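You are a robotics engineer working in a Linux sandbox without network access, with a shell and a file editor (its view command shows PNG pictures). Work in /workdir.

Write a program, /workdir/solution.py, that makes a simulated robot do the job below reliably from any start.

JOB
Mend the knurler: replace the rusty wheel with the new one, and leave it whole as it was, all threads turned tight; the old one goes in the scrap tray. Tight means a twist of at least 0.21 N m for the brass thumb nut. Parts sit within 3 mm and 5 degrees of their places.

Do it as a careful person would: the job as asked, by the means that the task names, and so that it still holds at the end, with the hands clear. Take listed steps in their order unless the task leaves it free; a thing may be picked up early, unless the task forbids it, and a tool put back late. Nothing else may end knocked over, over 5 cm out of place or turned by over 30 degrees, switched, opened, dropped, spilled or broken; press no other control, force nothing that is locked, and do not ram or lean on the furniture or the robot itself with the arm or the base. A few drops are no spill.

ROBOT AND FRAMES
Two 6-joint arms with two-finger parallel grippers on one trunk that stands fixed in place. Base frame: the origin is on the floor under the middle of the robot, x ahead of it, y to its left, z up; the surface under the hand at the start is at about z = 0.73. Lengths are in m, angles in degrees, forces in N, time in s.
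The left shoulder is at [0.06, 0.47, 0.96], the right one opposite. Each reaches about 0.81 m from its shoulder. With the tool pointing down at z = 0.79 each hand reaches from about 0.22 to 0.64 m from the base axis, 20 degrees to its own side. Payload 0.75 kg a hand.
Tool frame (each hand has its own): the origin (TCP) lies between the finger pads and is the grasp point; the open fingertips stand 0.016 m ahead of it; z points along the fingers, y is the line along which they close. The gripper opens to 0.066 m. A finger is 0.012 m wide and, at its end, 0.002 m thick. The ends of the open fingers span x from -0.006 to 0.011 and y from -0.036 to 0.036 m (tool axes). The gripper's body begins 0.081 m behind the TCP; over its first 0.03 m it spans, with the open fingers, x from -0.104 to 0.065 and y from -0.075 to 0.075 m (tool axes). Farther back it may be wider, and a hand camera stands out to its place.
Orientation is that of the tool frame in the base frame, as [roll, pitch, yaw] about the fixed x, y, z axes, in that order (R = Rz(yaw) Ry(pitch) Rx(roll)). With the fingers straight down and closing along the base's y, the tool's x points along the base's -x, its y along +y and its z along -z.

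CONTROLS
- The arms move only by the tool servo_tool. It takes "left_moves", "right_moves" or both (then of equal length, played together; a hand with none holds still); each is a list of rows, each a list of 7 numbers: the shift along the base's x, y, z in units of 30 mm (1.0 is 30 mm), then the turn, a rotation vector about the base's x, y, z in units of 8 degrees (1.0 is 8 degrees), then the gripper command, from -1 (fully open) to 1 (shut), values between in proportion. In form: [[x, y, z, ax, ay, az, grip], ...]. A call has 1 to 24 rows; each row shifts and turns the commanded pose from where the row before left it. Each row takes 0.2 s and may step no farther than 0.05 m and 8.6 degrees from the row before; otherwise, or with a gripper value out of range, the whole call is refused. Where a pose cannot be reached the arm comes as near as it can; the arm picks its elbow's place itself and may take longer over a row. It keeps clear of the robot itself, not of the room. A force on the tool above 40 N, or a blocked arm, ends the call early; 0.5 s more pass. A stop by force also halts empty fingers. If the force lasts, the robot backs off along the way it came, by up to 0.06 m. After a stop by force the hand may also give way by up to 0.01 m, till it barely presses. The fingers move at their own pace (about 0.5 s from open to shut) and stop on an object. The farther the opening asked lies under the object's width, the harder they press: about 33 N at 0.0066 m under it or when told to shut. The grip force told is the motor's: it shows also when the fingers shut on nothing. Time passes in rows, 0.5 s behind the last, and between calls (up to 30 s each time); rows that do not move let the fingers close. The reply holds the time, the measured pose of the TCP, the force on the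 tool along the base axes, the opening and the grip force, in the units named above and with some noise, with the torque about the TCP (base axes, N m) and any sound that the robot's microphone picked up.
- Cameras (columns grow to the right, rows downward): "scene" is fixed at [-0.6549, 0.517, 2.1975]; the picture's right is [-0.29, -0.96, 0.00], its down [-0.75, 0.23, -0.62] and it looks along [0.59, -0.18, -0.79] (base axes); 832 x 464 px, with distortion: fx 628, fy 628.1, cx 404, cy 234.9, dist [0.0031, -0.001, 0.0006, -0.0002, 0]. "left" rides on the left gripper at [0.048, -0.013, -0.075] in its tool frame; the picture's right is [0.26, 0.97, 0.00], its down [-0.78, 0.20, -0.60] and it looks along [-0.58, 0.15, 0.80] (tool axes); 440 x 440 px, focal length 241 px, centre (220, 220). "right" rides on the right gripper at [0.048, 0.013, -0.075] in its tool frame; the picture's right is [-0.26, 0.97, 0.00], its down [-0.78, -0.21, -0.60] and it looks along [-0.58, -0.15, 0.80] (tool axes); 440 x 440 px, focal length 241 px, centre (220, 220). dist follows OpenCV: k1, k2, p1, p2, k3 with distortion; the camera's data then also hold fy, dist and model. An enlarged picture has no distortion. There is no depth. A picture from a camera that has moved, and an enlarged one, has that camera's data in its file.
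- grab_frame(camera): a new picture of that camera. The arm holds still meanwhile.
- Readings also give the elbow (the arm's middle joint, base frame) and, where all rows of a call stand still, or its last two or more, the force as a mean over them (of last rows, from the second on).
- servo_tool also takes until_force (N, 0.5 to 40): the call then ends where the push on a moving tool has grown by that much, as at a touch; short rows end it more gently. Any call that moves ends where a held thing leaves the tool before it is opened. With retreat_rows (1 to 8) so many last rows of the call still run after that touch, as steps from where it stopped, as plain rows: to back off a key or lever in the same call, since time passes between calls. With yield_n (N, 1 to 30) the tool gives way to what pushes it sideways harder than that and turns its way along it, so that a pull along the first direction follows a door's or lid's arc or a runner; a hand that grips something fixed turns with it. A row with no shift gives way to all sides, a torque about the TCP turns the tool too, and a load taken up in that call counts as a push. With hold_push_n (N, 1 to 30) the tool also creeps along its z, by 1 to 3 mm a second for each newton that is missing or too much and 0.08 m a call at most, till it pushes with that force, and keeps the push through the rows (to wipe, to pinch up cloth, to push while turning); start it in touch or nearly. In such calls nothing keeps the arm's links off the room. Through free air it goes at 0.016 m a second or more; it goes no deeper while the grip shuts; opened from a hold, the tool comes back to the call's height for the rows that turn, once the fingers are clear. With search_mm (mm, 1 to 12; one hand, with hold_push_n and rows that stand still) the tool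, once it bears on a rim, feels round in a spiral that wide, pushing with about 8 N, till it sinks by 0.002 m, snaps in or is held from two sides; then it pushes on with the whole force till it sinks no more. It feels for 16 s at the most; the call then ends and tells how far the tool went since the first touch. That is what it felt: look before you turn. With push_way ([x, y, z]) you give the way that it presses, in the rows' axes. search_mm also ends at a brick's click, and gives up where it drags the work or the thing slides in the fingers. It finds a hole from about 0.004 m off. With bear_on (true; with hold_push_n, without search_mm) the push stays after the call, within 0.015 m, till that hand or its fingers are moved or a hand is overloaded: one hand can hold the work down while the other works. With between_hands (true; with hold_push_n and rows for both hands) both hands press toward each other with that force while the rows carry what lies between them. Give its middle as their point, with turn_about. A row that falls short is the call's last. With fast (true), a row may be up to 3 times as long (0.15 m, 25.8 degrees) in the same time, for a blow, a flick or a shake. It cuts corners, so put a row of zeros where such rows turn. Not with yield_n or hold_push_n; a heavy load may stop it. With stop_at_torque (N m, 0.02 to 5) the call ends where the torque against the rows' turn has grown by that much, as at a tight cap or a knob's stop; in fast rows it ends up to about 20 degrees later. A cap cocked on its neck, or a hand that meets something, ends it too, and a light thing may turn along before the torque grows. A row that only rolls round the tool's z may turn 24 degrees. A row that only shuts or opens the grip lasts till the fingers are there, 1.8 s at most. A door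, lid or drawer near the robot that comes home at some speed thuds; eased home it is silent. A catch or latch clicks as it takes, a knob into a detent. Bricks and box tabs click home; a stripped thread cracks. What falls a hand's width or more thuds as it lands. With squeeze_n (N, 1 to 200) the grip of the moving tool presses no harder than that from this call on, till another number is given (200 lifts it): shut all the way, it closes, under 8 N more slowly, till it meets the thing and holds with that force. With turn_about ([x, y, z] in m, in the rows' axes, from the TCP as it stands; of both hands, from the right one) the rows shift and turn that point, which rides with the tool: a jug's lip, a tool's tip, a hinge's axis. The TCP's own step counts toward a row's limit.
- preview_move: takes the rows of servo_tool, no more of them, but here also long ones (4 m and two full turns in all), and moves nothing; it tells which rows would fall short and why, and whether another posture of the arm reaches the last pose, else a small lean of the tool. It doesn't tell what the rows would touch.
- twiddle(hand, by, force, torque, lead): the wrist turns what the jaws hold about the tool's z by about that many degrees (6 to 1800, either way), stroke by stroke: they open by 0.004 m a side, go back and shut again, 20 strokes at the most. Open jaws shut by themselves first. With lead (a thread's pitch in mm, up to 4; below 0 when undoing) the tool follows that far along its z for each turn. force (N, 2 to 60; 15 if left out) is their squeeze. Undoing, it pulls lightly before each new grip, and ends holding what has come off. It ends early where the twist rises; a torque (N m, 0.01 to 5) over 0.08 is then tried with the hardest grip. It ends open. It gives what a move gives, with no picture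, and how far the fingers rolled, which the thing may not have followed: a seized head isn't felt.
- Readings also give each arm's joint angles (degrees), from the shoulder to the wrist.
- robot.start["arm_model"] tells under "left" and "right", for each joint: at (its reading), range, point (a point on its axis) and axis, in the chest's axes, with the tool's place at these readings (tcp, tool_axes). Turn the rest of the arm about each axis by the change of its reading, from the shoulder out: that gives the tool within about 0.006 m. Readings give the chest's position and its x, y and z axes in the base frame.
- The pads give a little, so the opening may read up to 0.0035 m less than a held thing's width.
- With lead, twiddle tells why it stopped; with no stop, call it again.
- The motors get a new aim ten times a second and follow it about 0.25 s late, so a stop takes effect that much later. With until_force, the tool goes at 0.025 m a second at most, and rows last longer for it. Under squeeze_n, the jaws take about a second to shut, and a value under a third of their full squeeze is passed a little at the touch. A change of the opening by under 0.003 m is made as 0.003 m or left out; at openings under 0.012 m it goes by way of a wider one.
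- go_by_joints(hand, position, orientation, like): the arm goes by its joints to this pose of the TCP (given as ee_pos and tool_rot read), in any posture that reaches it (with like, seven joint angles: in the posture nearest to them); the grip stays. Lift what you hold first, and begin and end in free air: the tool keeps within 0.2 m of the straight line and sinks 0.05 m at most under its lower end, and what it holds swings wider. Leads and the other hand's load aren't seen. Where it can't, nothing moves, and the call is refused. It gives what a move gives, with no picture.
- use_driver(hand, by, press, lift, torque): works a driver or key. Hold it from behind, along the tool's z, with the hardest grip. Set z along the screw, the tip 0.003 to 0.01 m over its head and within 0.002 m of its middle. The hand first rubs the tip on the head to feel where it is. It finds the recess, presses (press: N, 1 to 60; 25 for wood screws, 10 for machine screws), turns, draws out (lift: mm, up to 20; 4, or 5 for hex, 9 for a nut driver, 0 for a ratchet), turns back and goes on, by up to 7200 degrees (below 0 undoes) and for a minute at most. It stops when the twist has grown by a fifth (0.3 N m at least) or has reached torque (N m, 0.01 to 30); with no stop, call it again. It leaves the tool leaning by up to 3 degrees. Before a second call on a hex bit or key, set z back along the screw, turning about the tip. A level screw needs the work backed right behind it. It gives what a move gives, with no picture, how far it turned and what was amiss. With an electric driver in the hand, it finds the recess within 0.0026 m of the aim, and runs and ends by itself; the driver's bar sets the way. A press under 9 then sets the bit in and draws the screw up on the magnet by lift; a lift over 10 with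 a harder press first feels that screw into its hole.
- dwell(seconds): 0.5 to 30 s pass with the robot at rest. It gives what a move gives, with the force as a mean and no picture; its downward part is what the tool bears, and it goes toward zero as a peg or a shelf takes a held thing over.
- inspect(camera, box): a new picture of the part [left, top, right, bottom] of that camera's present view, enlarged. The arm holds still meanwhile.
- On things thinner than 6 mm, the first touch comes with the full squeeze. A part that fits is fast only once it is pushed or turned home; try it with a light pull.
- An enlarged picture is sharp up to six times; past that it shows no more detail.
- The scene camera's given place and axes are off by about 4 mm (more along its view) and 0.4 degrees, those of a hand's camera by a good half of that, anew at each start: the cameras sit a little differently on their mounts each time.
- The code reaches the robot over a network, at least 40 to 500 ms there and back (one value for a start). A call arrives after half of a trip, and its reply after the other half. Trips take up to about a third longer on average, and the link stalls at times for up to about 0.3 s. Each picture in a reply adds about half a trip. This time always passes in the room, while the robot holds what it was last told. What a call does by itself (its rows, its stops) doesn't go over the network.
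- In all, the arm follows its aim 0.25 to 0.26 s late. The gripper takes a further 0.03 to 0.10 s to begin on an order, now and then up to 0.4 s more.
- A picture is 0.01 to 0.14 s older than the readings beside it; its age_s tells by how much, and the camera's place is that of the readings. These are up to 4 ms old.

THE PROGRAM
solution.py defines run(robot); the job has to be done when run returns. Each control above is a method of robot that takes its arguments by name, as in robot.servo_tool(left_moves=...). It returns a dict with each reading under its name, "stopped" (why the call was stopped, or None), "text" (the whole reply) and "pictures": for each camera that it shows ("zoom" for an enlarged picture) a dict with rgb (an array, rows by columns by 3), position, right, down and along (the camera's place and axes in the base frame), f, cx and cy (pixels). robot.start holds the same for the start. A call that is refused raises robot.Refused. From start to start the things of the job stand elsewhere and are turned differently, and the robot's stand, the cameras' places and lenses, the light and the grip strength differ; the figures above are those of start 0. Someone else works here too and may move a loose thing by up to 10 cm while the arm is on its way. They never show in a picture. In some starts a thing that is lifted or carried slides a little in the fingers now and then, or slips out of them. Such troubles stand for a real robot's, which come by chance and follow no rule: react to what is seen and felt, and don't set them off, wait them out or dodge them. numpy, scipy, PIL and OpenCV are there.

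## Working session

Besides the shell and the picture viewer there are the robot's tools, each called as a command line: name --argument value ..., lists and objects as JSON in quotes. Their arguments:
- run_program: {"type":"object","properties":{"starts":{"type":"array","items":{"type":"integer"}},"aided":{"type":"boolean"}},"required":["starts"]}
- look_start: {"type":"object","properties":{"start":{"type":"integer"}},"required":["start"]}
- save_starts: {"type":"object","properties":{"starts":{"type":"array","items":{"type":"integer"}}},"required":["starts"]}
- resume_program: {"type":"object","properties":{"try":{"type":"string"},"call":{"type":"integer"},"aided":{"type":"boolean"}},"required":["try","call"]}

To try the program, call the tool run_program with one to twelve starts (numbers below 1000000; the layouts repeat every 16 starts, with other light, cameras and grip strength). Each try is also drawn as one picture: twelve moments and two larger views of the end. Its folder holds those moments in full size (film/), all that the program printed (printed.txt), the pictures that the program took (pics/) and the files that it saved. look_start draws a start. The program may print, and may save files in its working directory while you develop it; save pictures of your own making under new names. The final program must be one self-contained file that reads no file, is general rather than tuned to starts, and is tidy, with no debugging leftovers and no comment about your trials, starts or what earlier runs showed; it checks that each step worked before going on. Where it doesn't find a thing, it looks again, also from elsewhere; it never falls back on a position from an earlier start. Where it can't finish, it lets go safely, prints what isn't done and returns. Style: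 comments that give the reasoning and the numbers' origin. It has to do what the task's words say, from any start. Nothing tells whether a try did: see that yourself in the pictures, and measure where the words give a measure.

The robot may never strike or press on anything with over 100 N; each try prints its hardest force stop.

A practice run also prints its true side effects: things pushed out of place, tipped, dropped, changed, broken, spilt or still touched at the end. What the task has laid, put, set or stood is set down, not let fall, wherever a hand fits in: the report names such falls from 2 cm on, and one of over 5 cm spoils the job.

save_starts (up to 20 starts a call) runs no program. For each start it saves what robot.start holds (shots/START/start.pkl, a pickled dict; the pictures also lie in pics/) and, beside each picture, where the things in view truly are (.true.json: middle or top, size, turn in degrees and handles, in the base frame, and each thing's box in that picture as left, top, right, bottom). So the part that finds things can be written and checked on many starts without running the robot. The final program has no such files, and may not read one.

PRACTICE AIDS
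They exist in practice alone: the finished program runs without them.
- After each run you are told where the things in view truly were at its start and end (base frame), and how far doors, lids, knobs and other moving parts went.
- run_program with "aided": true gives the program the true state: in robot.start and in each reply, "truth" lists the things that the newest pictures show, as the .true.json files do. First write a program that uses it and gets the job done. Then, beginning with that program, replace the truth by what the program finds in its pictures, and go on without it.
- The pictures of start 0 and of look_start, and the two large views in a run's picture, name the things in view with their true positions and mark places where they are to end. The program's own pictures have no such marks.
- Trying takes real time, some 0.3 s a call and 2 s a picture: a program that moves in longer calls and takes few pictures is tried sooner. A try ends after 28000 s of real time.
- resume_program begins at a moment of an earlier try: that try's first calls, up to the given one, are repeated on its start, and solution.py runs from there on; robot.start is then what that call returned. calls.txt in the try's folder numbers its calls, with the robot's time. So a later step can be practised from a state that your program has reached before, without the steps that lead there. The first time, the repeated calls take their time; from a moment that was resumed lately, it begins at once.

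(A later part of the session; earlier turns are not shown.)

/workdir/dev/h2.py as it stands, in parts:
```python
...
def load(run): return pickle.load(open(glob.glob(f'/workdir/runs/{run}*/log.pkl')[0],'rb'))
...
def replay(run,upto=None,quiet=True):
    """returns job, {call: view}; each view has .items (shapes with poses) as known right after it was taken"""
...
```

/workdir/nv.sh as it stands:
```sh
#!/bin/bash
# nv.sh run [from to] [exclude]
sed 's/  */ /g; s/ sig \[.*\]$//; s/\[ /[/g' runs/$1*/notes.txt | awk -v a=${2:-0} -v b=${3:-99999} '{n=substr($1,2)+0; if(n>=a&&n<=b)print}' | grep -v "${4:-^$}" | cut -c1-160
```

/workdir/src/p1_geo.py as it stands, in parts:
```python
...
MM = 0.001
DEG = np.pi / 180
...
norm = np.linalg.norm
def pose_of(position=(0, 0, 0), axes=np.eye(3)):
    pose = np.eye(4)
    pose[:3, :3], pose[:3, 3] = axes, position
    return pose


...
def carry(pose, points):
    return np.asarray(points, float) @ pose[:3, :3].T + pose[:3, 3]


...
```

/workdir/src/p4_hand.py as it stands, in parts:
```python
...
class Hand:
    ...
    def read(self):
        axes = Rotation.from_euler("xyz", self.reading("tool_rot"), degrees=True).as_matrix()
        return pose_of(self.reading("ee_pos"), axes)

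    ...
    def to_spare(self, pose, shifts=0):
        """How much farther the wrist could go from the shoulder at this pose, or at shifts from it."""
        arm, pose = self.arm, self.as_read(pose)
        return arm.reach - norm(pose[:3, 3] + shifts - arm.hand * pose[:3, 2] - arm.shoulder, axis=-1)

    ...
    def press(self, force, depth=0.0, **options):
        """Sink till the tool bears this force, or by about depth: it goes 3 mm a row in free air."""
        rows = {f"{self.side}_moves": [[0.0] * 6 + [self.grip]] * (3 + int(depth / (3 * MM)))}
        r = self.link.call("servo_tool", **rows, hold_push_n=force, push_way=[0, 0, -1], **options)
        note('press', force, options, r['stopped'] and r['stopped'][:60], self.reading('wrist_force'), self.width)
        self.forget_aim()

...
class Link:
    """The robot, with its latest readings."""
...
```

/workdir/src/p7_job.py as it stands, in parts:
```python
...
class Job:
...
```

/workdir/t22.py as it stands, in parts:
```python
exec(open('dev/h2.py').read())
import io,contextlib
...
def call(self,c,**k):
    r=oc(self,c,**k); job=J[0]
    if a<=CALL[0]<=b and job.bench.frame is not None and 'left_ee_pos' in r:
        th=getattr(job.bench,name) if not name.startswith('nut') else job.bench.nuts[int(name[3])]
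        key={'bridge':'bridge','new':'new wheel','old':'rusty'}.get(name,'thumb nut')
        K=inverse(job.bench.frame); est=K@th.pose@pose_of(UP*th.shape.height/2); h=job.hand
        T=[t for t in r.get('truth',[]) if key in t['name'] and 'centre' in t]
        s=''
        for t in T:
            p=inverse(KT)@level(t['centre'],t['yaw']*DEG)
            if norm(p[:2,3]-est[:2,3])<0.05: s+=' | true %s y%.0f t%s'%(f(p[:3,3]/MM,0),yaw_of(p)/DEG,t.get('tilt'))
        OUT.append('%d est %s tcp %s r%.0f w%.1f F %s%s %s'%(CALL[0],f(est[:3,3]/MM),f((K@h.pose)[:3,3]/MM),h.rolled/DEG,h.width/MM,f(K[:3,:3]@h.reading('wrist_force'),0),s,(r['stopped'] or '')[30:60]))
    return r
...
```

```bash
cd /workdir && cat > t31.py <<'EOF'
exec(open('dev/h2.py').read())
import io,contextlib
run,a,b=sys.argv[1],int(sys.argv[2]),int(sys.argv[3]); OUT=[]
oc=Link.call; J=[None]
def f(v,p=1): return ' '.join('%.*f'%(p,x) for x in v)
def call(self,c,**k):
    r=oc(self,c,**k); job=J[0]
    if a<=CALL[0]<=b and 'left_ee_pos' in r:
        h=job.hand; rows=k.get(h.side+'_moves')
        OUT.append('%d t%.1f n%d q %s | aim-q %s spare %.0f %s'%(CALL[0],r['clock'],len(rows or []),f(h.joints/DEG),f((h.aim-h.joints)/DEG),h.to_spare(h.pose)/MM,'P' if 'hold_push_n' in k else '')+' '.join(l for l in r['text'].split('\n') if 'reach' in l or 'short' in l)[:100])
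    return r
Link.call=call
oi=Job.__init__
def init(self,robot): oi(self,robot); J[0]=self
Job.__init__=init
with contextlib.redirect_stdout(io.StringIO()): replay(run,b)
print('\n'.join(OUT))
EOF
python3 t31.py 024_start18 186 228; python3 t31.py 024_start18 60 72
```

```text
186 t308.2 n8 q 52.4 52.3 46.7 -0.0 85.7 -35.7 | aim-q 0.6 -2.3 3.7 -1.1 -2.9 0.2 spare 29 
189 t309.7 n2 q 49.5 62.2 27.7 -0.5 94.6 -38.3 | aim-q 0.6 -5.4 9.4 -1.2 -6.2 -0.0 spare 6 
190 t310.5 n1 q 50.0 58.3 39.4 -0.5 86.4 -38.8 | aim-q 0.8 -5.3 6.6 -1.3 -4.4 0.4 spare 18 
192 t311.8 n2 q 50.1 58.1 40.0 -1.0 84.2 -38.8 | aim-q 0.5 -4.4 5.6 -1.1 -4.1 1.0 spare 19 
193 t312.6 n1 q 49.8 59.9 35.3 -0.3 86.4 -38.2 | aim-q 0.3 -3.4 5.8 -1.0 -3.7 0.7 spare 13 
194 t313.6 n2 q 49.7 60.3 36.1 0.0 86.9 -38.2 | aim-q 0.6 -3.6 6.4 -1.2 -3.8 0.4 spare 14 
195 t314.6 n2 q 49.7 60.6 35.1 -0.3 87.6 -38.5 | aim-q 0.6 -4.6 6.3 -1.1 -4.5 0.4 spare 13 
196 t315.4 n1 q 49.7 60.4 35.5 -0.0 86.9 -38.7 | aim-q 0.6 -4.3 6.3 -1.2 -3.9 0.5 spare 14 
197 t316.2 n1 q 49.7 60.6 34.6 -0.1 88.1 -38.8 | aim-q 0.6 -4.6 7.2 -1.3 -4.8 0.8 spare 13 
198 t316.9 n1 q 49.7 60.3 35.9 -0.1 86.9 -38.7 | aim-q 0.6 -4.3 6.6 -1.3 -4.0 0.9 spare 14 
199 t317.9 n2 q 49.7 60.2 36.7 -0.2 85.9 -38.5 | aim-q 0.6 -3.2 6.2 -1.2 -4.0 0.8 spare 15 
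200 t320.3 n9 q 50.4 59.5 37.7 -2.5 85.2 122.1 | aim-q -0.1 -3.2 4.8 1.1 -3.2 0.2 spare 16 
201 t322.1 n6 q 50.4 59.9 34.3 -2.5 88.1 122.3 | aim-q -0.1 -5.0 6.4 1.1 -4.1 -0.1 spare 12 
202 t323.1 n1 q 50.4 60.5 30.5 -2.5 91.7 122.4 | aim-q -0.1 -6.0 7.7 1.1 -4.7 -0.3 spare 9 
203 t327.9 n21 q 51.8 48.4 53.6 2.1 81.2 -36.0 | aim-q 0.8 -3.5 3.5 -1.0 -2.4 -0.1 spare 41 
206 t329.4 n2 q 49.7 60.4 30.2 -0.3 93.1 -38.6 | aim-q 0.6 -4.1 7.3 -1.3 -5.0 -0.1 spare 8 
207 t330.2 n1 q 50.0 58.3 40.1 -0.4 85.8 -39.0 | aim-q 0.9 -4.7 5.1 -1.3 -3.5 0.5 spare 19 
209 t331.8 n2 q 50.0 58.2 39.8 -0.8 85.1 -38.7 | aim-q 0.6 -3.9 5.6 -1.3 -4.3 0.8 spare 19 
210 t332.8 n2 q 50.1 58.0 40.5 -1.0 83.8 -38.4 | aim-q 0.6 -2.8 5.2 -1.2 -3.8 1.1 spare 20 
211 t333.6 n1 q 49.9 60.1 36.2 -0.4 86.7 -38.3 | aim-q 0.2 -3.3 5.8 -1.0 -4.2 0.8 spare 14 
212 t334.4 n1 q 49.8 59.8 37.4 -0.3 86.4 -38.2 | aim-q 0.5 -3.7 5.7 -1.2 -3.5 0.7 spare 16 
213 t335.3 n2 q 49.8 60.0 37.9 -0.5 85.7 -38.2 | aim-q 0.5 -2.7 5.8 -1.1 -3.8 0.5 spare 16 
214 t352.5 n3 q 49.8 55.8 46.6 -0.3 78.1 -38.9 | aim-q 0.6 1.5 -2.9 -1.4 3.8 1.2 spare 29 P
215 t354.9 n9 q 49.3 52.1 54.6 1.5 70.0 119.2 | aim-q 0.5 3.7 -8.0 -1.7 8.1 1.9 spare 43 
216 t356.7 n6 q 49.3 52.0 54.8 1.5 69.9 119.5 | aim-q 0.5 2.0 -9.3 -1.8 10.0 1.6 spare 43 
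217 t357.6 n2 q 49.0 51.6 55.6 1.3 69.5 119.5 | aim-q 0.8 3.1 -9.7 -1.6 10.3 1.6 spare 45 
218 t358.8 n2 q 49.1 51.9 55.1 1.4 69.8 119.6 | aim-q -0.1 -0.2 0.5 -0.1 -0.2 -0.1 spare 44 
219 t359.8 n2 q 49.1 50.5 51.0 1.3 75.8 119.6 | aim-q -0.1 -2.2 1.7 -0.1 -1.0 0.0 spare 36 
220 t362.4 n10 q 61.5 33.0 48.7 -6.5 98.7 60.9 | aim-q 0.6 -3.8 5.0 -1.9 -3.1 0.5 spare 32 
223 t365.5 n9 q 53.9 65.7 19.9 -1.8 100.2 6.2 | aim-q 0.1 -8.0 16.0 -1.5 -11.0 0.3 spare 2 
225 t367.1 n2 q 49.7 53.9 46.9 -1.3 85.4 1.3 | aim-q 0.3 -3.8 6.5 -1.5 -5.1 0.4 spare 29 
226 t368.1 n2 q 50.2 61.8 38.5 -1.2 87.5 1.3 | aim-q 0.4 -2.7 6.2 -1.5 -5.8 0.7 spare 17 
227 t370.9 n10 q 55.0 59.0 43.5 -2.2 83.0 160.7 | aim-q -4.7 -0.6 1.6 -0.5 -1.3 0.0 spare 24 
228 t373.0 n7 q 54.5 60.3 40.7 -0.4 85.6 161.8 | aim-q -9.7 1.5 -0.1 -1.4 -0.6 -0.3 spare 20 
60 t108.5 n2 q 47.6 44.5 69.6 -5.7 65.7 -156.4 | aim-q 0.1 -0.4 -0.3 0.0 0.0 0.2 spare 77 
61 t109.7 n2 q 47.7 44.6 69.5 -5.6 65.7 -156.3 | aim-q -0.0 -1.2 -0.6 -0.0 0.1 0.1 spare 77 
62 t113.5 n16 q 47.7 44.6 69.5 -5.6 65.7 162.9 | aim-q -0.0 -1.1 -0.6 -0.0 0.1 0.9 spare 77 
63 t117.7 n17 q 47.7 44.6 69.5 -5.5 65.6 -158.5 | aim-q -0.0 -1.1 -0.5 -0.1 0.2 -0.7 spare 77 
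64 t119.3 n2 q 47.7 44.6 69.5 -5.6 65.6 -158.9 | aim-q -0.0 -1.1 -0.6 0.0 0.2 -0.3 spare 77 
65 t123.3 n16 q 47.7 44.5 69.5 -5.6 65.7 160.6 | aim-q -0.1 -1.1 -0.5 0.0 0.0 0.3 spare 76 
66 t127.6 n17 q 47.7 44.6 69.4 -5.7 65.8 -159.2 | aim-q -0.1 -1.1 -0.5 0.1 -0.0 -0.6 spare 76 
67 t128.6 n2 q 47.7 44.5 69.3 -5.9 66.3 -155.8 | aim-q -0.0 -2.0 -0.9 0.0 -0.1 0.0 spare 76 
68 t130.3 n2 q 47.8 44.5 69.3 -5.8 66.3 -155.7 | aim-q -0.1 -1.3 -0.5 -0.1 -0.1 -0.2 spare 76 
69 t134.2 n16 q 47.8 44.5 69.3 -5.9 66.4 163.6 | aim-q -0.1 -1.3 -0.4 0.1 -0.2 0.6 spare 76 
70 t138.3 n17 q 47.7 44.4 69.4 -5.9 66.1 -158.5 | aim-q -0.1 -1.2 -0.5 0.0 0.1 -1.0 spare 76 
71 t139.3 n2 q 47.7 44.4 69.3 -6.0 66.4 -156.4 | aim-q -0.1 -2.2 -0.4 -0.0 0.1 0.3 spare 76 
72 t141.0 n2 q 47.9 44.4 69.2 -5.9 66.6 -155.9 | aim-q -0.2 -1.4 -0.4 0.0 -0.1 -0.1 spare 76 
```

```bash
cd /workdir && cat > t30.py <<'EOF'
exec(open('dev/h2.py').read())
ALL=[]
for run in sorted(glob.glob('runs/024_*')):
    st,log=load(run[5:])
    def rd(r,s): return pose_of(r[s+'_ee_pos'],Rotation.from_euler('xyz',r[s+'_tool_rot'],degrees=True).as_matrix())
    m={s:np.array([47.7,-12.6 if s=='left' else 12.6,-75.2])*MM for s in('left','right')}
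    b={s:st['pictures'][s]['position']-carry(rd(st,s),m[s]) for s in m}
    last=st; big=[]
    for i,(n,k,r) in enumerate(log):
        if 'left_ee_pos' in r: last=r; first=True
        for a,p in r.get('pictures',{}).items():
            s=k.get('camera') if a=='zoom' else a
            if s in m:
                d=norm(p['position']-b[s]-carry(rd(last,s),m[s]))/MM; ALL.append(d)
                if d>2.5 and first: big.append('%d:%.0f'%(i+1,d))
                first=False
    print(run[5:],*big)
print(np.percentile(ALL,[50,75,90,95]))
EOF
python3 t30.py; grep -h ' pull ' runs/024*/notes.txt | awk '{printf "%.1f/%.1f ", $4, $3}'; echo; ./nv.sh 024_start18 186 192; grep -h 'wrung\|SETBACK.*sit' runs/024*/notes.txt | awk '{printf "%s/%s ", $3, $4}'; echo;  grep -c search_mm runs/024*/notes.txt
```

```text
024_start17
024_start18
024_start19 137:3
024_start23
024_start29
024_start31
024_start46
024_start58 199:3
[0.71 1.06 1.6  1.8 ]
9.1/13.0 9.6/11.8 0.3/13.1 0.5/11.9 8.7/13.9 9.3/12.7 13.3/13.9 -0.1/13.8 16.7/13.8 18.9/13.8 10.6/13.8 0.2/13.8 18.0/13.8 0.6/13.9 8.7/13.5 7.8/11.3 0.3/13.5 0.5/11.3 6.7/14.1 9.0/12.3 0.5/14.1 0.5/12.3 9.8/14.3 10.6/12.2 4.9/14.3 23.3/14.3 16.6/14.3 17.9/14.3 1.6/14.2 9.8/13.8 4.6/12.7 0.6/13.8 1.2/12.7 9.6/12.6 0.5/12.6 7.0/14.0 9.4/12.6 0.4/14.0 1.3/12.5 9.4/12.5 14.0/14.4 0.6/12.5 2.3/14.4 
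[187] fix right False True 0.8512 399 err [-1.99 7.72 -0.46 3.42 -2.02 1.7 ]
[188] held a thumb nut 0.8598 58 [0.7 -0.1 -0.06 -0.04 0.19 -0. ]
[191] fix right False True 0.7793 303 err [-4.25 4.83 -4.81 2.49 -1.7 1.76]
[191] close [-2.37 -3.23 -4.31 -0.94 0.31 0.06]
0.3/-13.67 0.3/-27.44 0.3/-14.9 0.3/-3.034 0.3/-5.978 0.3/-6.432 0.3/-8.431 0.3/-13.54 0.3/-4.267 0.3/-11.59 0.3/-8.971 0.3/-14.17 
runs/024_start17/notes.txt:0
runs/024_start18/notes.txt:5
runs/024_start19/notes.txt:1
runs/024_start23/notes.txt:2
runs/024_start29/notes.txt:2
runs/024_start31/notes.txt:1
runs/024_start46/notes.txt:0
runs/024_start58/notes.txt:0
```

```bash
cd /workdir && ./nv.sh 024_start31 0 999 'regrip\|stroke\|fix\|anchor\|calib\|found\|lifted' | grep -B6 -A4 -m2 SETBACK | cut -c1-130; ./nv.sh 024_start58 0 999 'regrip\|stroke\|fix\|anchor\|calib\|found\|lifted' | grep -B2 -A5 -m2 SETBACK | cut -c1-130
```

```text
[115] check the scrap tray 0.7536 105 [11.67 1.62 -0.07 -0.01 -0.08 -2.97]
[116] held the rusty wheel 0.446 48 [0.31 -0.22 -1.39 -0.06 -1. -0.01]
[119] press 4 {} None [-0.8, -1.6, 4.4] 0.0476
[119] down the rusty wheel [1.78 1.3 1.46 0.36 -0.51 -0.18]
[121] leg the new wheel left 0.7753 lean 0 True take -15 put [-0. 0. 28.] -45
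[125] check the new wheel 0.02294 5 [-6. -4.33 -0.07 0.01 -0.02 -0. ]
[125] SETBACK the new wheel is no longer where it was
[130] check the new wheel 0.01679 2 [15.78 -12.89 1.62 0.03 0.03 -0. ]
[131] check the new wheel 0.9465 108 [-0.14 0.35 -1.34 0.01 -0.03 0. ]
[131] leg the new wheel left 0.7561 lean 0 True take -90 put [-0. 0. 28.] -45
[134] check the new wheel 0.9465 108 [3.74 0.52 0.99 0.27 -0.28 0.01]
--
[265] held a thumb nut 0.7272 53 [-0.73 0.12 -0.57 0.05 0.61 -0. ]
[268] close [-0.06 -1.42 0.08 -0.01 -0.22 -0.05]
[269] lined True [0.22 -0.05 2.4 0.23 -0.33 -0.2 ]
[270] peck [1.1 -0.43 -0.39 0.03 -0.53 -0.2 ] [2.1, -1.2, 8.6]
[271] started [0.59 -1.26 5.91 -1.41 -1.27 -110.37] [-3.8, 2.3, -1.5]
[272] pull 12.68 1.2 [-1.5, 0.4, -17.9] 0.0292
[301] SETBACK the left hand was stopped: stopped in row 12 (left hand): the force on the tool passed its limit at 65 N (the readin
[306] check a thumb nut 0.9227 72 [0.26 -0.18 -4.21 -0.01 0.13 1.12]
[342] SETBACK the left hand was stopped: stopped in row 7 (left hand): the held thing left the tool; the commanded pose is now the
[347] check a thumb nut 0.7714 61 [1.54 -0.25 3.55 0.02 -0.07 -0. ]
[382] pull 12.61 9.6 [-0.6, -1.2, -3.3] 0.0282
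[191] leg the new wheel left 0.8545 lean 0 True take -60 put [0. 0. 28.] -45
[195] check the new wheel 0.004318 5 [-7.74 1.06 -0.27 -0. -0.03 0. ]
[195] SETBACK the new wheel is no longer where it was
[200] check the new wheel 0.009964 9 [-13.69 5.32 -0.56 -0.02 -0.05 0. ]
[201] check the new wheel 0.9465 108 [-0.68 0.08 1.11 0.1 -0.06 -0. ]
[201] leg the new wheel left 0.6942 lean 0 True take -60 put [0. 0. 28.] -45
[204] check the new wheel 0.9456 108 [-2.1 -5.69 -0.64 0.46 -0.16 0.01]
[208] grip the new wheel left 0.0473 [0.47 -0.22 0.89 0.17 0.31 -0.24] 32.9
```

```bash
cd /workdir && ./nv.sh 024_start31 250 262 'fix\|lifted\|check' | cut -c1-120; python3 t22.py 024_start31 nut1 292 302;  python3 t31.py 024_start31 297 301; python3 t22.py 024_start31 nut1 336 343; grep -h ' pull ' runs/024*/notes.txt | tr -d '[],' | awk '{printf "%.1f/%.0f ", $4, $7}'
```

```text
[253] leg a thumb nut left 2.506 lean 0 True take 15 put [58. 0. 61.] -90
[261] grip a thumb nut left 0.0289 [0.22 0.29 0.38 -0.19 0.79 0.31] 33.1
292 est 58.0 0.0 75.0 tcp 59.1 -0.5 84.0 r156 w42.8 F 1 -0 -3 | true 58 0 69 y171 t0 
293 est 58.0 0.0 75.0 tcp 56.2 1.4 85.1 r156 w28.9 F -3 -2 0 | true 58 0 69 y171 t0 
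294 est 58.0 0.0 75.0 tcp 56.9 1.6 83.5 r-164 w28.2 F 5 6 0 | true 58 0 69 y171 t0 
295 est 58.0 0.0 75.0 tcp 57.0 -0.9 89.4 r159 w43.2 F 2 3 1 | true 58 0 69 y171 t0 
296 est 58.0 0.0 75.0 tcp 59.1 1.0 81.5 r157 w43.2 F 0 -0 1 | true 58 0 69 y171 t0 
297 est 58.0 0.0 75.0 tcp 58.3 -0.7 82.7 r156 w43.2 F 1 1 -2 | true 58 0 69 y171 t0 
298 est 58.0 0.0 75.0 tcp 56.2 1.0 83.0 r156 w28.2 F -5 -5 1 | true 58 0 69 y171 t0 
299 est 58.0 0.0 75.0 tcp 57.4 2.0 81.3 r-22 w28.2 F -2 0 0 | true 58 0 69 y171 t0 
300 est 58.0 0.0 75.0 tcp 56.6 1.0 81.5 r-164 w28.2 F -1 2 0 | true 58 0 69 y171 t0 
301 est 58.0 0.0 75.0 tcp 93.9 6.2 76.2 r3 w43.2 F 3 3 1 | true 58 0 69 y171 t0  the force on the tool passed 
302 est 58.0 0.0 75.0 tcp 93.8 6.0 76.1 r3 w42.8 F 1 -0 3 | true 58 0 69 y171 t0 
297 t515.6 n3 q 44.8 45.4 67.5 -0.1 69.5 156.3 | aim-q 0.2 -4.1 5.6 -0.5 -6.1 0.5 spare 72 
298 t517.3 n2 q 45.0 45.3 67.7 0.2 69.2 156.0 | aim-q 0.0 -3.3 5.8 -0.8 -5.9 0.8 spare 72 
299 t523.5 n24 q 45.4 43.1 72.3 -1.0 63.9 -21.9 | aim-q -0.4 -1.1 1.2 0.4 -0.6 -141.4 spare 84 
300 t527.8 n18 q 44.6 44.5 69.6 1.5 67.0 -164.3 | aim-q 0.5 -2.5 3.9 -2.1 -3.7 1.0 spare 77 
301 t530.8 n17 q 43.5 43.0 73.9 -3.2 69.3 2.7 | aim-q 1.6 -1.0 -0.4 2.6 -6.0 158.4 spare 88 
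336 est 58.0 0.0 69.0 tcp 55.4 2.7 91.8 r156 w28.6 F 7 6 0 | true 58 0 69 y171 t0 
337 est 58.0 0.0 69.0 tcp 58.9 -0.7 91.9 r-160 w42.8 F 5 6 0 | true 58 0 69 y171 t0 
338 est 58.0 0.0 69.0 tcp 59.0 0.1 84.0 r-164 w42.8 F 1 0 3 | true 58 0 69 y171 t0 
339 est 58.0 0.0 69.0 tcp 56.5 -1.4 88.0 r-165 w42.8 F -3 -4 -2 | true 58 0 69 y171 t0 
340 est 58.0 0.0 69.0 tcp 58.5 0.5 88.5 r-164 w42.8 F 1 1 -0 | true 58 0 69 y171 t0 
341 est 58.0 0.0 69.0 tcp 57.7 1.1 88.6 r-164 w28.9 F -3 -5 3 | true 58 0 69 y171 t0 
342 est 58.0 0.0 69.0 tcp 71.3 -13.5 88.0 r-42 w0.0 F -2 -2 0 | true 58 0 69 y171 t0 the held thing left the tool; 
343 est 58.0 0.0 69.0 tcp 84.4 -24.1 88.5 r-42 w42.2 F 4 -1 1 | true 58 0 69 y171 t0 
9.1/-4 9.6/-4 0.3/-19 0.5/-19 8.7/-4 9.3/-4 13.3/-2 -0.1/-19 16.7/-3 18.9/1 10.6/-3 0.2/-6 18.0/-4 0.6/-4 8.7/-5 7.8/-4 0.3/-18 0.5/-18 6.7/-4 9.0/-4 0.5/-16 0.5/-19 9.8/-2 10.6/-4 4.9/-8 23.3/-1 16.6/-1 17.9/-1 1.6/-10 9.8/-4 4.6/-5 0.6/-21 1.2/-18 9.6/-3 0.5/-19 7.0/-2 9.4/-4 0.4/-18 1.3/-20 9.4/-4 14.0/-4 0.6/-17 2.3/-11 
```

```bash
cd /workdir && wc -l src/*.py && cat src/p4_hand.py
```

```text
  147 src/p1_geo.py
  201 src/p2_edges.py
  191 src/p3_shapes.py
  279 src/p4_hand.py
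  193 src/p5_bench.py
  128 src/p6_plan.py
  440 src/p7_job.py
 1579 total

# ---------------------------------------------------------------- one arm

class Arm:
    """Kinematics from the robot's arm model; the place of a seventh joint in it is empty."""

    def __init__(self, start, side):
        model, chest = start["arm_model"][side], np.array(start["chest position"])
        self.used = norm(model["axis"], axis=1) > 0.5
        self.zero = np.radians(model["at"])[self.used]
        self.low, self.high = np.radians(model["range"])[self.used].T
        self.axes = unit(np.array(model["axis"])[self.used])
        self.points = np.array(model["point"])[self.used] + chest
        self.tool = pose_of(model["tcp"] + chest, square_up(np.transpose(model["tool_axes"])))
        self.shoulder = self.points[1]
        self.reach = norm(self.points[2] - self.shoulder) + norm(self.points[4] - self.points[2])
        self.hand = norm(self.tool[:3, 3] - self.points[4])

    def forward(self, joints):
        """The tool's pose, and how it changes with each joint."""
        pose, axes, points = np.eye(4), [], []
        for axis, point, twist in zip(self.axes, self.points, turn(self.axes * (joints - self.zero)[:, None])):
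            axes.append(pose[:3, :3] @ axis)
            points.append(carry(pose, point))
            pose = pose @ pose_of(point - twist @ point, twist)
        pose = pose @ self.tool
        return pose, np.vstack([np.cross(axes, pose[:3, 3] - points).T, np.transpose(axes)])

    def solve(self, goal, joints):
        for _ in range(60):
            pose, slopes = self.forward(joints)
            miss = gap(goal, pose)
            if norm(miss) < 2e-5:
                break
            step = np.linalg.solve(slopes.T @ slopes + 1e-5 * np.eye(6), slopes.T @ miss)
            joints = joints + step * min(1, 0.3 / abs(step).max())
            joints[:5] = np.clip(joints, self.low, self.high)[:5]
        joints = np.r_[joints[:5], wrapped(joints[5])]
        return np.clip(joints, self.low, self.high)


class Hand:
    """An arm with its gripper and camera. Poses given to it and told by it are true ones: the
    difference from the motors' readings is kept in self.error and measured on the knurler."""

    OPEN = 66 * MM
    # Half of each joint's dead band, measured by rocking the joints, and taken a little small.
    BAND = np.array([0.2, 0.7, 0.4, 0.03, 0.03, 0.03]) * DEG

    def __init__(self, link, side):
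        self.link, self.side = link, side
        self.arm = Arm(link.robot.start, side)
        self.blank = View(link.robot.start["pictures"][side])
        # The camera is read at this place in the tool's frame (found by rolling the wrist), but for a
        # shift of a millimetre or so that stays fixed in the base frame.
        place = np.array([47.7, -12.6 if side == "left" else 12.6, -75.2]) * MM
        self.mount = self.camera = pose_of(place, self.read[:3, :3].T @ self.blank.pose[:3, :3])
        self.unshift = self.read @ self.mount @ inverse(self.blank.pose)
        self.roll_sign = np.sign(self.arm.axes[5] @ -self.arm.tool[:3, 2])
        self.error = np.zeros(6)
        self.calibrated = self.fixed = False
        self.grip = -1.0
        # In front of its shoulder and high up, it is clear of the work and of the other hand.
        self.home = pointing([0.27, 0.85 * self.arm.shoulder[1], 1.0], 0)
        self.forget_aim()

    def reading(self, name):
        return self.link.state[f"{self.side}_{name}"]

    @property
    def read(self):
        axes = Rotation.from_euler("xyz", self.reading("tool_rot"), degrees=True).as_matrix()
        return pose_of(self.reading("ee_pos"), axes)

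    @property
    def pose(self):
        return nudged(self.read, self.error)

    @property
    def joints(self):
        """The joints' readings are coarser than the tool's, so they only seed the solution."""
        return self.arm.solve(self.read, np.radians(self.reading("joint angles"))[self.arm.used])

    @property
    def width(self):
        return self.reading("width")

    @property
    def rolled(self):
        """The wrist's roll from the middle of its range, anticlockwise seen from above."""
        return self.roll_sign * self.joints[5]

    def as_read(self, pose):
        return nudged(pose, -self.error)

    def to_spare(self, pose, shifts=0):
        """How much farther the wrist could go from the shoulder at this pose, or at shifts from it."""
        arm, pose = self.arm, self.as_read(pose)
        return arm.reach - norm(pose[:3, 3] + shifts - arm.hand * pose[:3, 2] - arm.shoulder, axis=-1)

    def outward(self, point):
        """The yaw at which the wrist's roll is in the middle of its range."""
        return bearing(point - self.arm.shoulder)

    def off(self, goal, point=(0, 0, 0)):
        """The change that would bring this point of the tool to its place at the goal."""
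        return gap(goal @ pose_of(point), self.pose @ pose_of(point))

    # -- moving

    def forget_aim(self):
        """After a stop, the commanded pose is near the measured one."""
        self.aim, self.slack = self.joints, np.zeros(6)

    def go_by_joints(self, goal):
        """Afterwards the commanded pose is known exactly."""
        joints = self.arm.solve(self.as_read(goal), self.joints)
        pose = self.arm.forward(joints)[0]
        like = np.zeros(7)
        like[self.arm.used] = np.degrees(joints)
        self.link.call("go_by_joints", hand=self.side, position=pose[:3, 3].tolist(), like=like.tolist(),
                       orientation=Rotation.from_matrix(pose[:3, :3]).as_euler("xyz", degrees=True).tolist())
        self.aim, self.slack = joints, np.zeros(6)

    def rows_for(self, change, pace, turning):
        """Rows that change the joints by this much, with the tool on a straight line. A joint only
        follows once its command has crossed the dead band, so that part is added. At the band's edge
        it would creep on, so the command of one that is to rest goes to the middle."""
        moving = abs(change) > 0.25 * self.BAND
        slack = moving * np.sign(change) * self.BAND
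        start = self.aim
        self.aim = np.clip(start + moving * change + slack - self.slack, self.arm.low + DEG, self.arm.high - DEG)
        self.slack = slack
        first, last = (self.arm.forward(joints)[0][:3, 3] for joints in (start, self.aim))
        count = max(1, int(np.ceil(norm(last - first) / pace)), int(abs(self.aim - start)[5] / (30 * DEG)))
        while True:
            poses = [pose_of(first + share * (last - first), self.arm.forward(start + share * (self.aim - start))[0][:3, :3])
                     for share in np.linspace(0, 1, count + 1)]
            steps = np.array([gap(after, before) for before, after in zip(poses, poses[1:])])
            widest = norm(steps[:, 3:], axis=1).max()
            if widest <= turning:
                return [[*row, self.grip] for row in (steps / np.repeat([30 * MM, 8 * DEG], 3)).tolist()]
            count = int(np.ceil(count * widest / turning))

    def drive(self, change, width=None, pace=30 * MM, turning=8 * DEG, **options):
        """Set the fingers, then change the joints by this much. Tells whether a torque stopped it."""
        rows = []
        # The long rows of a roll, and the row that waits for the fingers, may do nothing else.
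        if width is not None or not change[:5].any():
            rows = self.rows_for(np.zeros(6), pace, turning)
        if width is not None:
            self.grip = float(np.clip(1 - 2 * width / self.OPEN, -1, 1))
            rows.append([0.0] * 6 + [self.grip])
        if change.any():
            rows += self.rows_for(change, pace, turning)
        for first in range(0, len(rows), 24):
            moves = {f"{self.side}_moves": rows[first:first + 24]}
            stopped = self.link.call("servo_tool", **moves, **options)["stopped"]
            if stopped:
                self.forget_aim()
                if "stop_at_torque" in options and "left the tool" not in stopped:
                    return True
                raise Setback(f"the {self.side} hand was stopped: {stopped}")
        return False

    def set_width(self, width):
        self.drive(np.zeros(6), width)

    def go(self, goal, **options):
        """One move to the goal, good to a few millimetres."""
        joints = self.joints
        self.drive(self.arm.solve(self.as_read(goal), joints) - joints, **options)

    def rise(self, height, **options):
        self.go(raised(self.pose, height), **options)

    def roll(self, angle, **options):
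        """Turn the wrist alone, in the long rows that a pure roll may have."""
        return self.drive(np.array([0, 0, 0, 0, 0, self.roll_sign * angle]), **{"turning": 22 * DEG, **options})

    def creep(self, goal, point, height=1 * MM):
        """A fine step. Shoulder and elbow stick, so they only set the height, and the wrist swings
        the point into place as long as that tilts the tool by no more than 1.2 degrees."""
        miss, joints = self.off(goal, point), self.joints
        pose, slopes = self.arm.forward(joints)
        slopes[:3] += np.cross(slopes[3:].T, pose[:3, :3] @ point).T
        change = np.zeros(6)
        if abs(miss[2]) > height:
            change = self.arm.solve(raised(pose, miss[2]), joints) - joints
        # The wrist scatters by about 0.7 mm a move, so a little less than the whole miss is asked.
        swing = 0.85 * np.linalg.solve(slopes[[0, 1, 5], 3:], miss[[0, 1, 5]])
        if norm(miss[3:5] - slopes[3:5, 3:] @ swing) > 1.2 * DEG:
            self.go(goal, pace=8 * MM)
        else:
            self.drive(change + np.r_[0, 0, 0, swing], pace=8 * MM)

    def settle(self, goal, point, across, height, yaw, steps=4):
        """Creep until the point is this near to its place; tells whether it is."""
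        for step in range(steps + 1):
            miss = self.off(goal, point)
            if norm(miss[:2]) < across and abs(miss[2]) < height and abs(miss[5]) < yaw:
                return True
            if step < steps:
                self.creep(goal, point, height)
        return False

    def press(self, force, depth=0.0, **options):
        """Sink till the tool bears this force, or by about depth: it goes 3 mm a row in free air."""
        rows = {f"{self.side}_moves": [[0.0] * 6 + [self.grip]] * (3 + int(depth / (3 * MM)))}
        r = self.link.call("servo_tool", **rows, hold_push_n=force, push_way=[0, 0, -1], **options)
        note('press', force, options, r['stopped'] and r['stopped'][:60], self.reading('wrist_force'), self.width)
        self.forget_aim()

    def gives(self):
        """Try what the fingers hold with a pull of 10 to 20 N. The arm is the softer the farther it
        reaches: 3 N a mm at 0.3 m from the shoulder, 1 N at 0.55 m."""
        before = self.pose[2, 3]
        pull = 0.024 * norm((self.pose[:3, 3] - self.arm.shoulder)[:2])
        self.rise(pull, pace=4 * MM)
        note('pull', pull / MM, (self.pose[2, 3] - before) / MM, self.reading('wrist_force'), self.width)
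        return self.pose[2, 3] - before > pull / 3

    # -- seeing

    def would_see(self, pose):
        """The camera's field at this tool pose, with the fingers as they are."""
        return self.blank.placed(self.camera).without(Gripper(self.width).hulls()).placed(pose @ self.camera)

    def look(self, points=None):
        """A picture, enlarged to the part that holds these points if any are given."""
        if points is None:
            picture = self.link.call("grab_frame", camera=self.side)["pictures"][self.side]
        else:
            picture = self.link.enlarge(self.side, self.blank.placed(self.pose @ self.camera), points)
        view = View(picture)
        view.hand, view.read = self, self.unshift @ view.pose @ inverse(self.mount)
        return self.corrected(view.placed(self.camera).without(Gripper(self.width).hulls()))

    def corrected(self, view):
        return view.placed(nudged(view.read, self.error) @ self.camera)

    def learn(self, view):
        """Take the error from a view whose true pose is known."""
        self.error, self.fixed = gap(view.pose @ inverse(self.camera), view.read), True

    def calibrate(self):
        """The camera sits a little off its given place: find where, from the fingertips."""
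        fingers = Gripper(self.width)
        views = [self.look(carry(self.pose, tip + np.array([[-13, -13, 0], [13, 13, 0]]) * MM)).placed(self.camera)
                 for tip in fingers.both([0, 3, 10])]
        for view in views:
            view.covered[:] = 0
        start = np.mean([slide(view, fingers, np.eye(4), 7 * MM) for view in views], 0)
        found = fit(views, fingers, np.eye(4), spread(3, 3, 0.15, 0.15), start, reach=3 * MM)
        note('calibrate', self.side, found.share, mmdeg(gap(found.pose, np.eye(4))))
        if found.share > 0.6:
            self.camera, self.calibrated = inverse(found.pose) @ self.camera, True


class Link:
    """The robot, with its latest readings."""

    def __init__(self, robot):
        self.robot, self.state = robot, robot.start

    def call(self, control, **arguments):
        reply = getattr(self.robot, control)(**arguments)
        if "left_ee_pos" in reply:
            self.state = reply
        return reply

    def enlarge(self, camera, whole, points):
        """An enlarged picture round the points; whole is the camera's full view."""
        pixels = np.clip(whole.pixels(points), 0, whole.size)
        low, high = pixels.min(0), pixels.max(0)
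        size = whole.size * np.clip(((high - low) / whole.size).max(), 1 / 6, 1)
        corner = np.clip((low + high - size) / 2, 0, whole.size - size)
        edges = [int(value) for value in (*corner, *(corner + size))]
        return self.call("inspect", camera=camera, box=edges)["pictures"]["zoom"]
```

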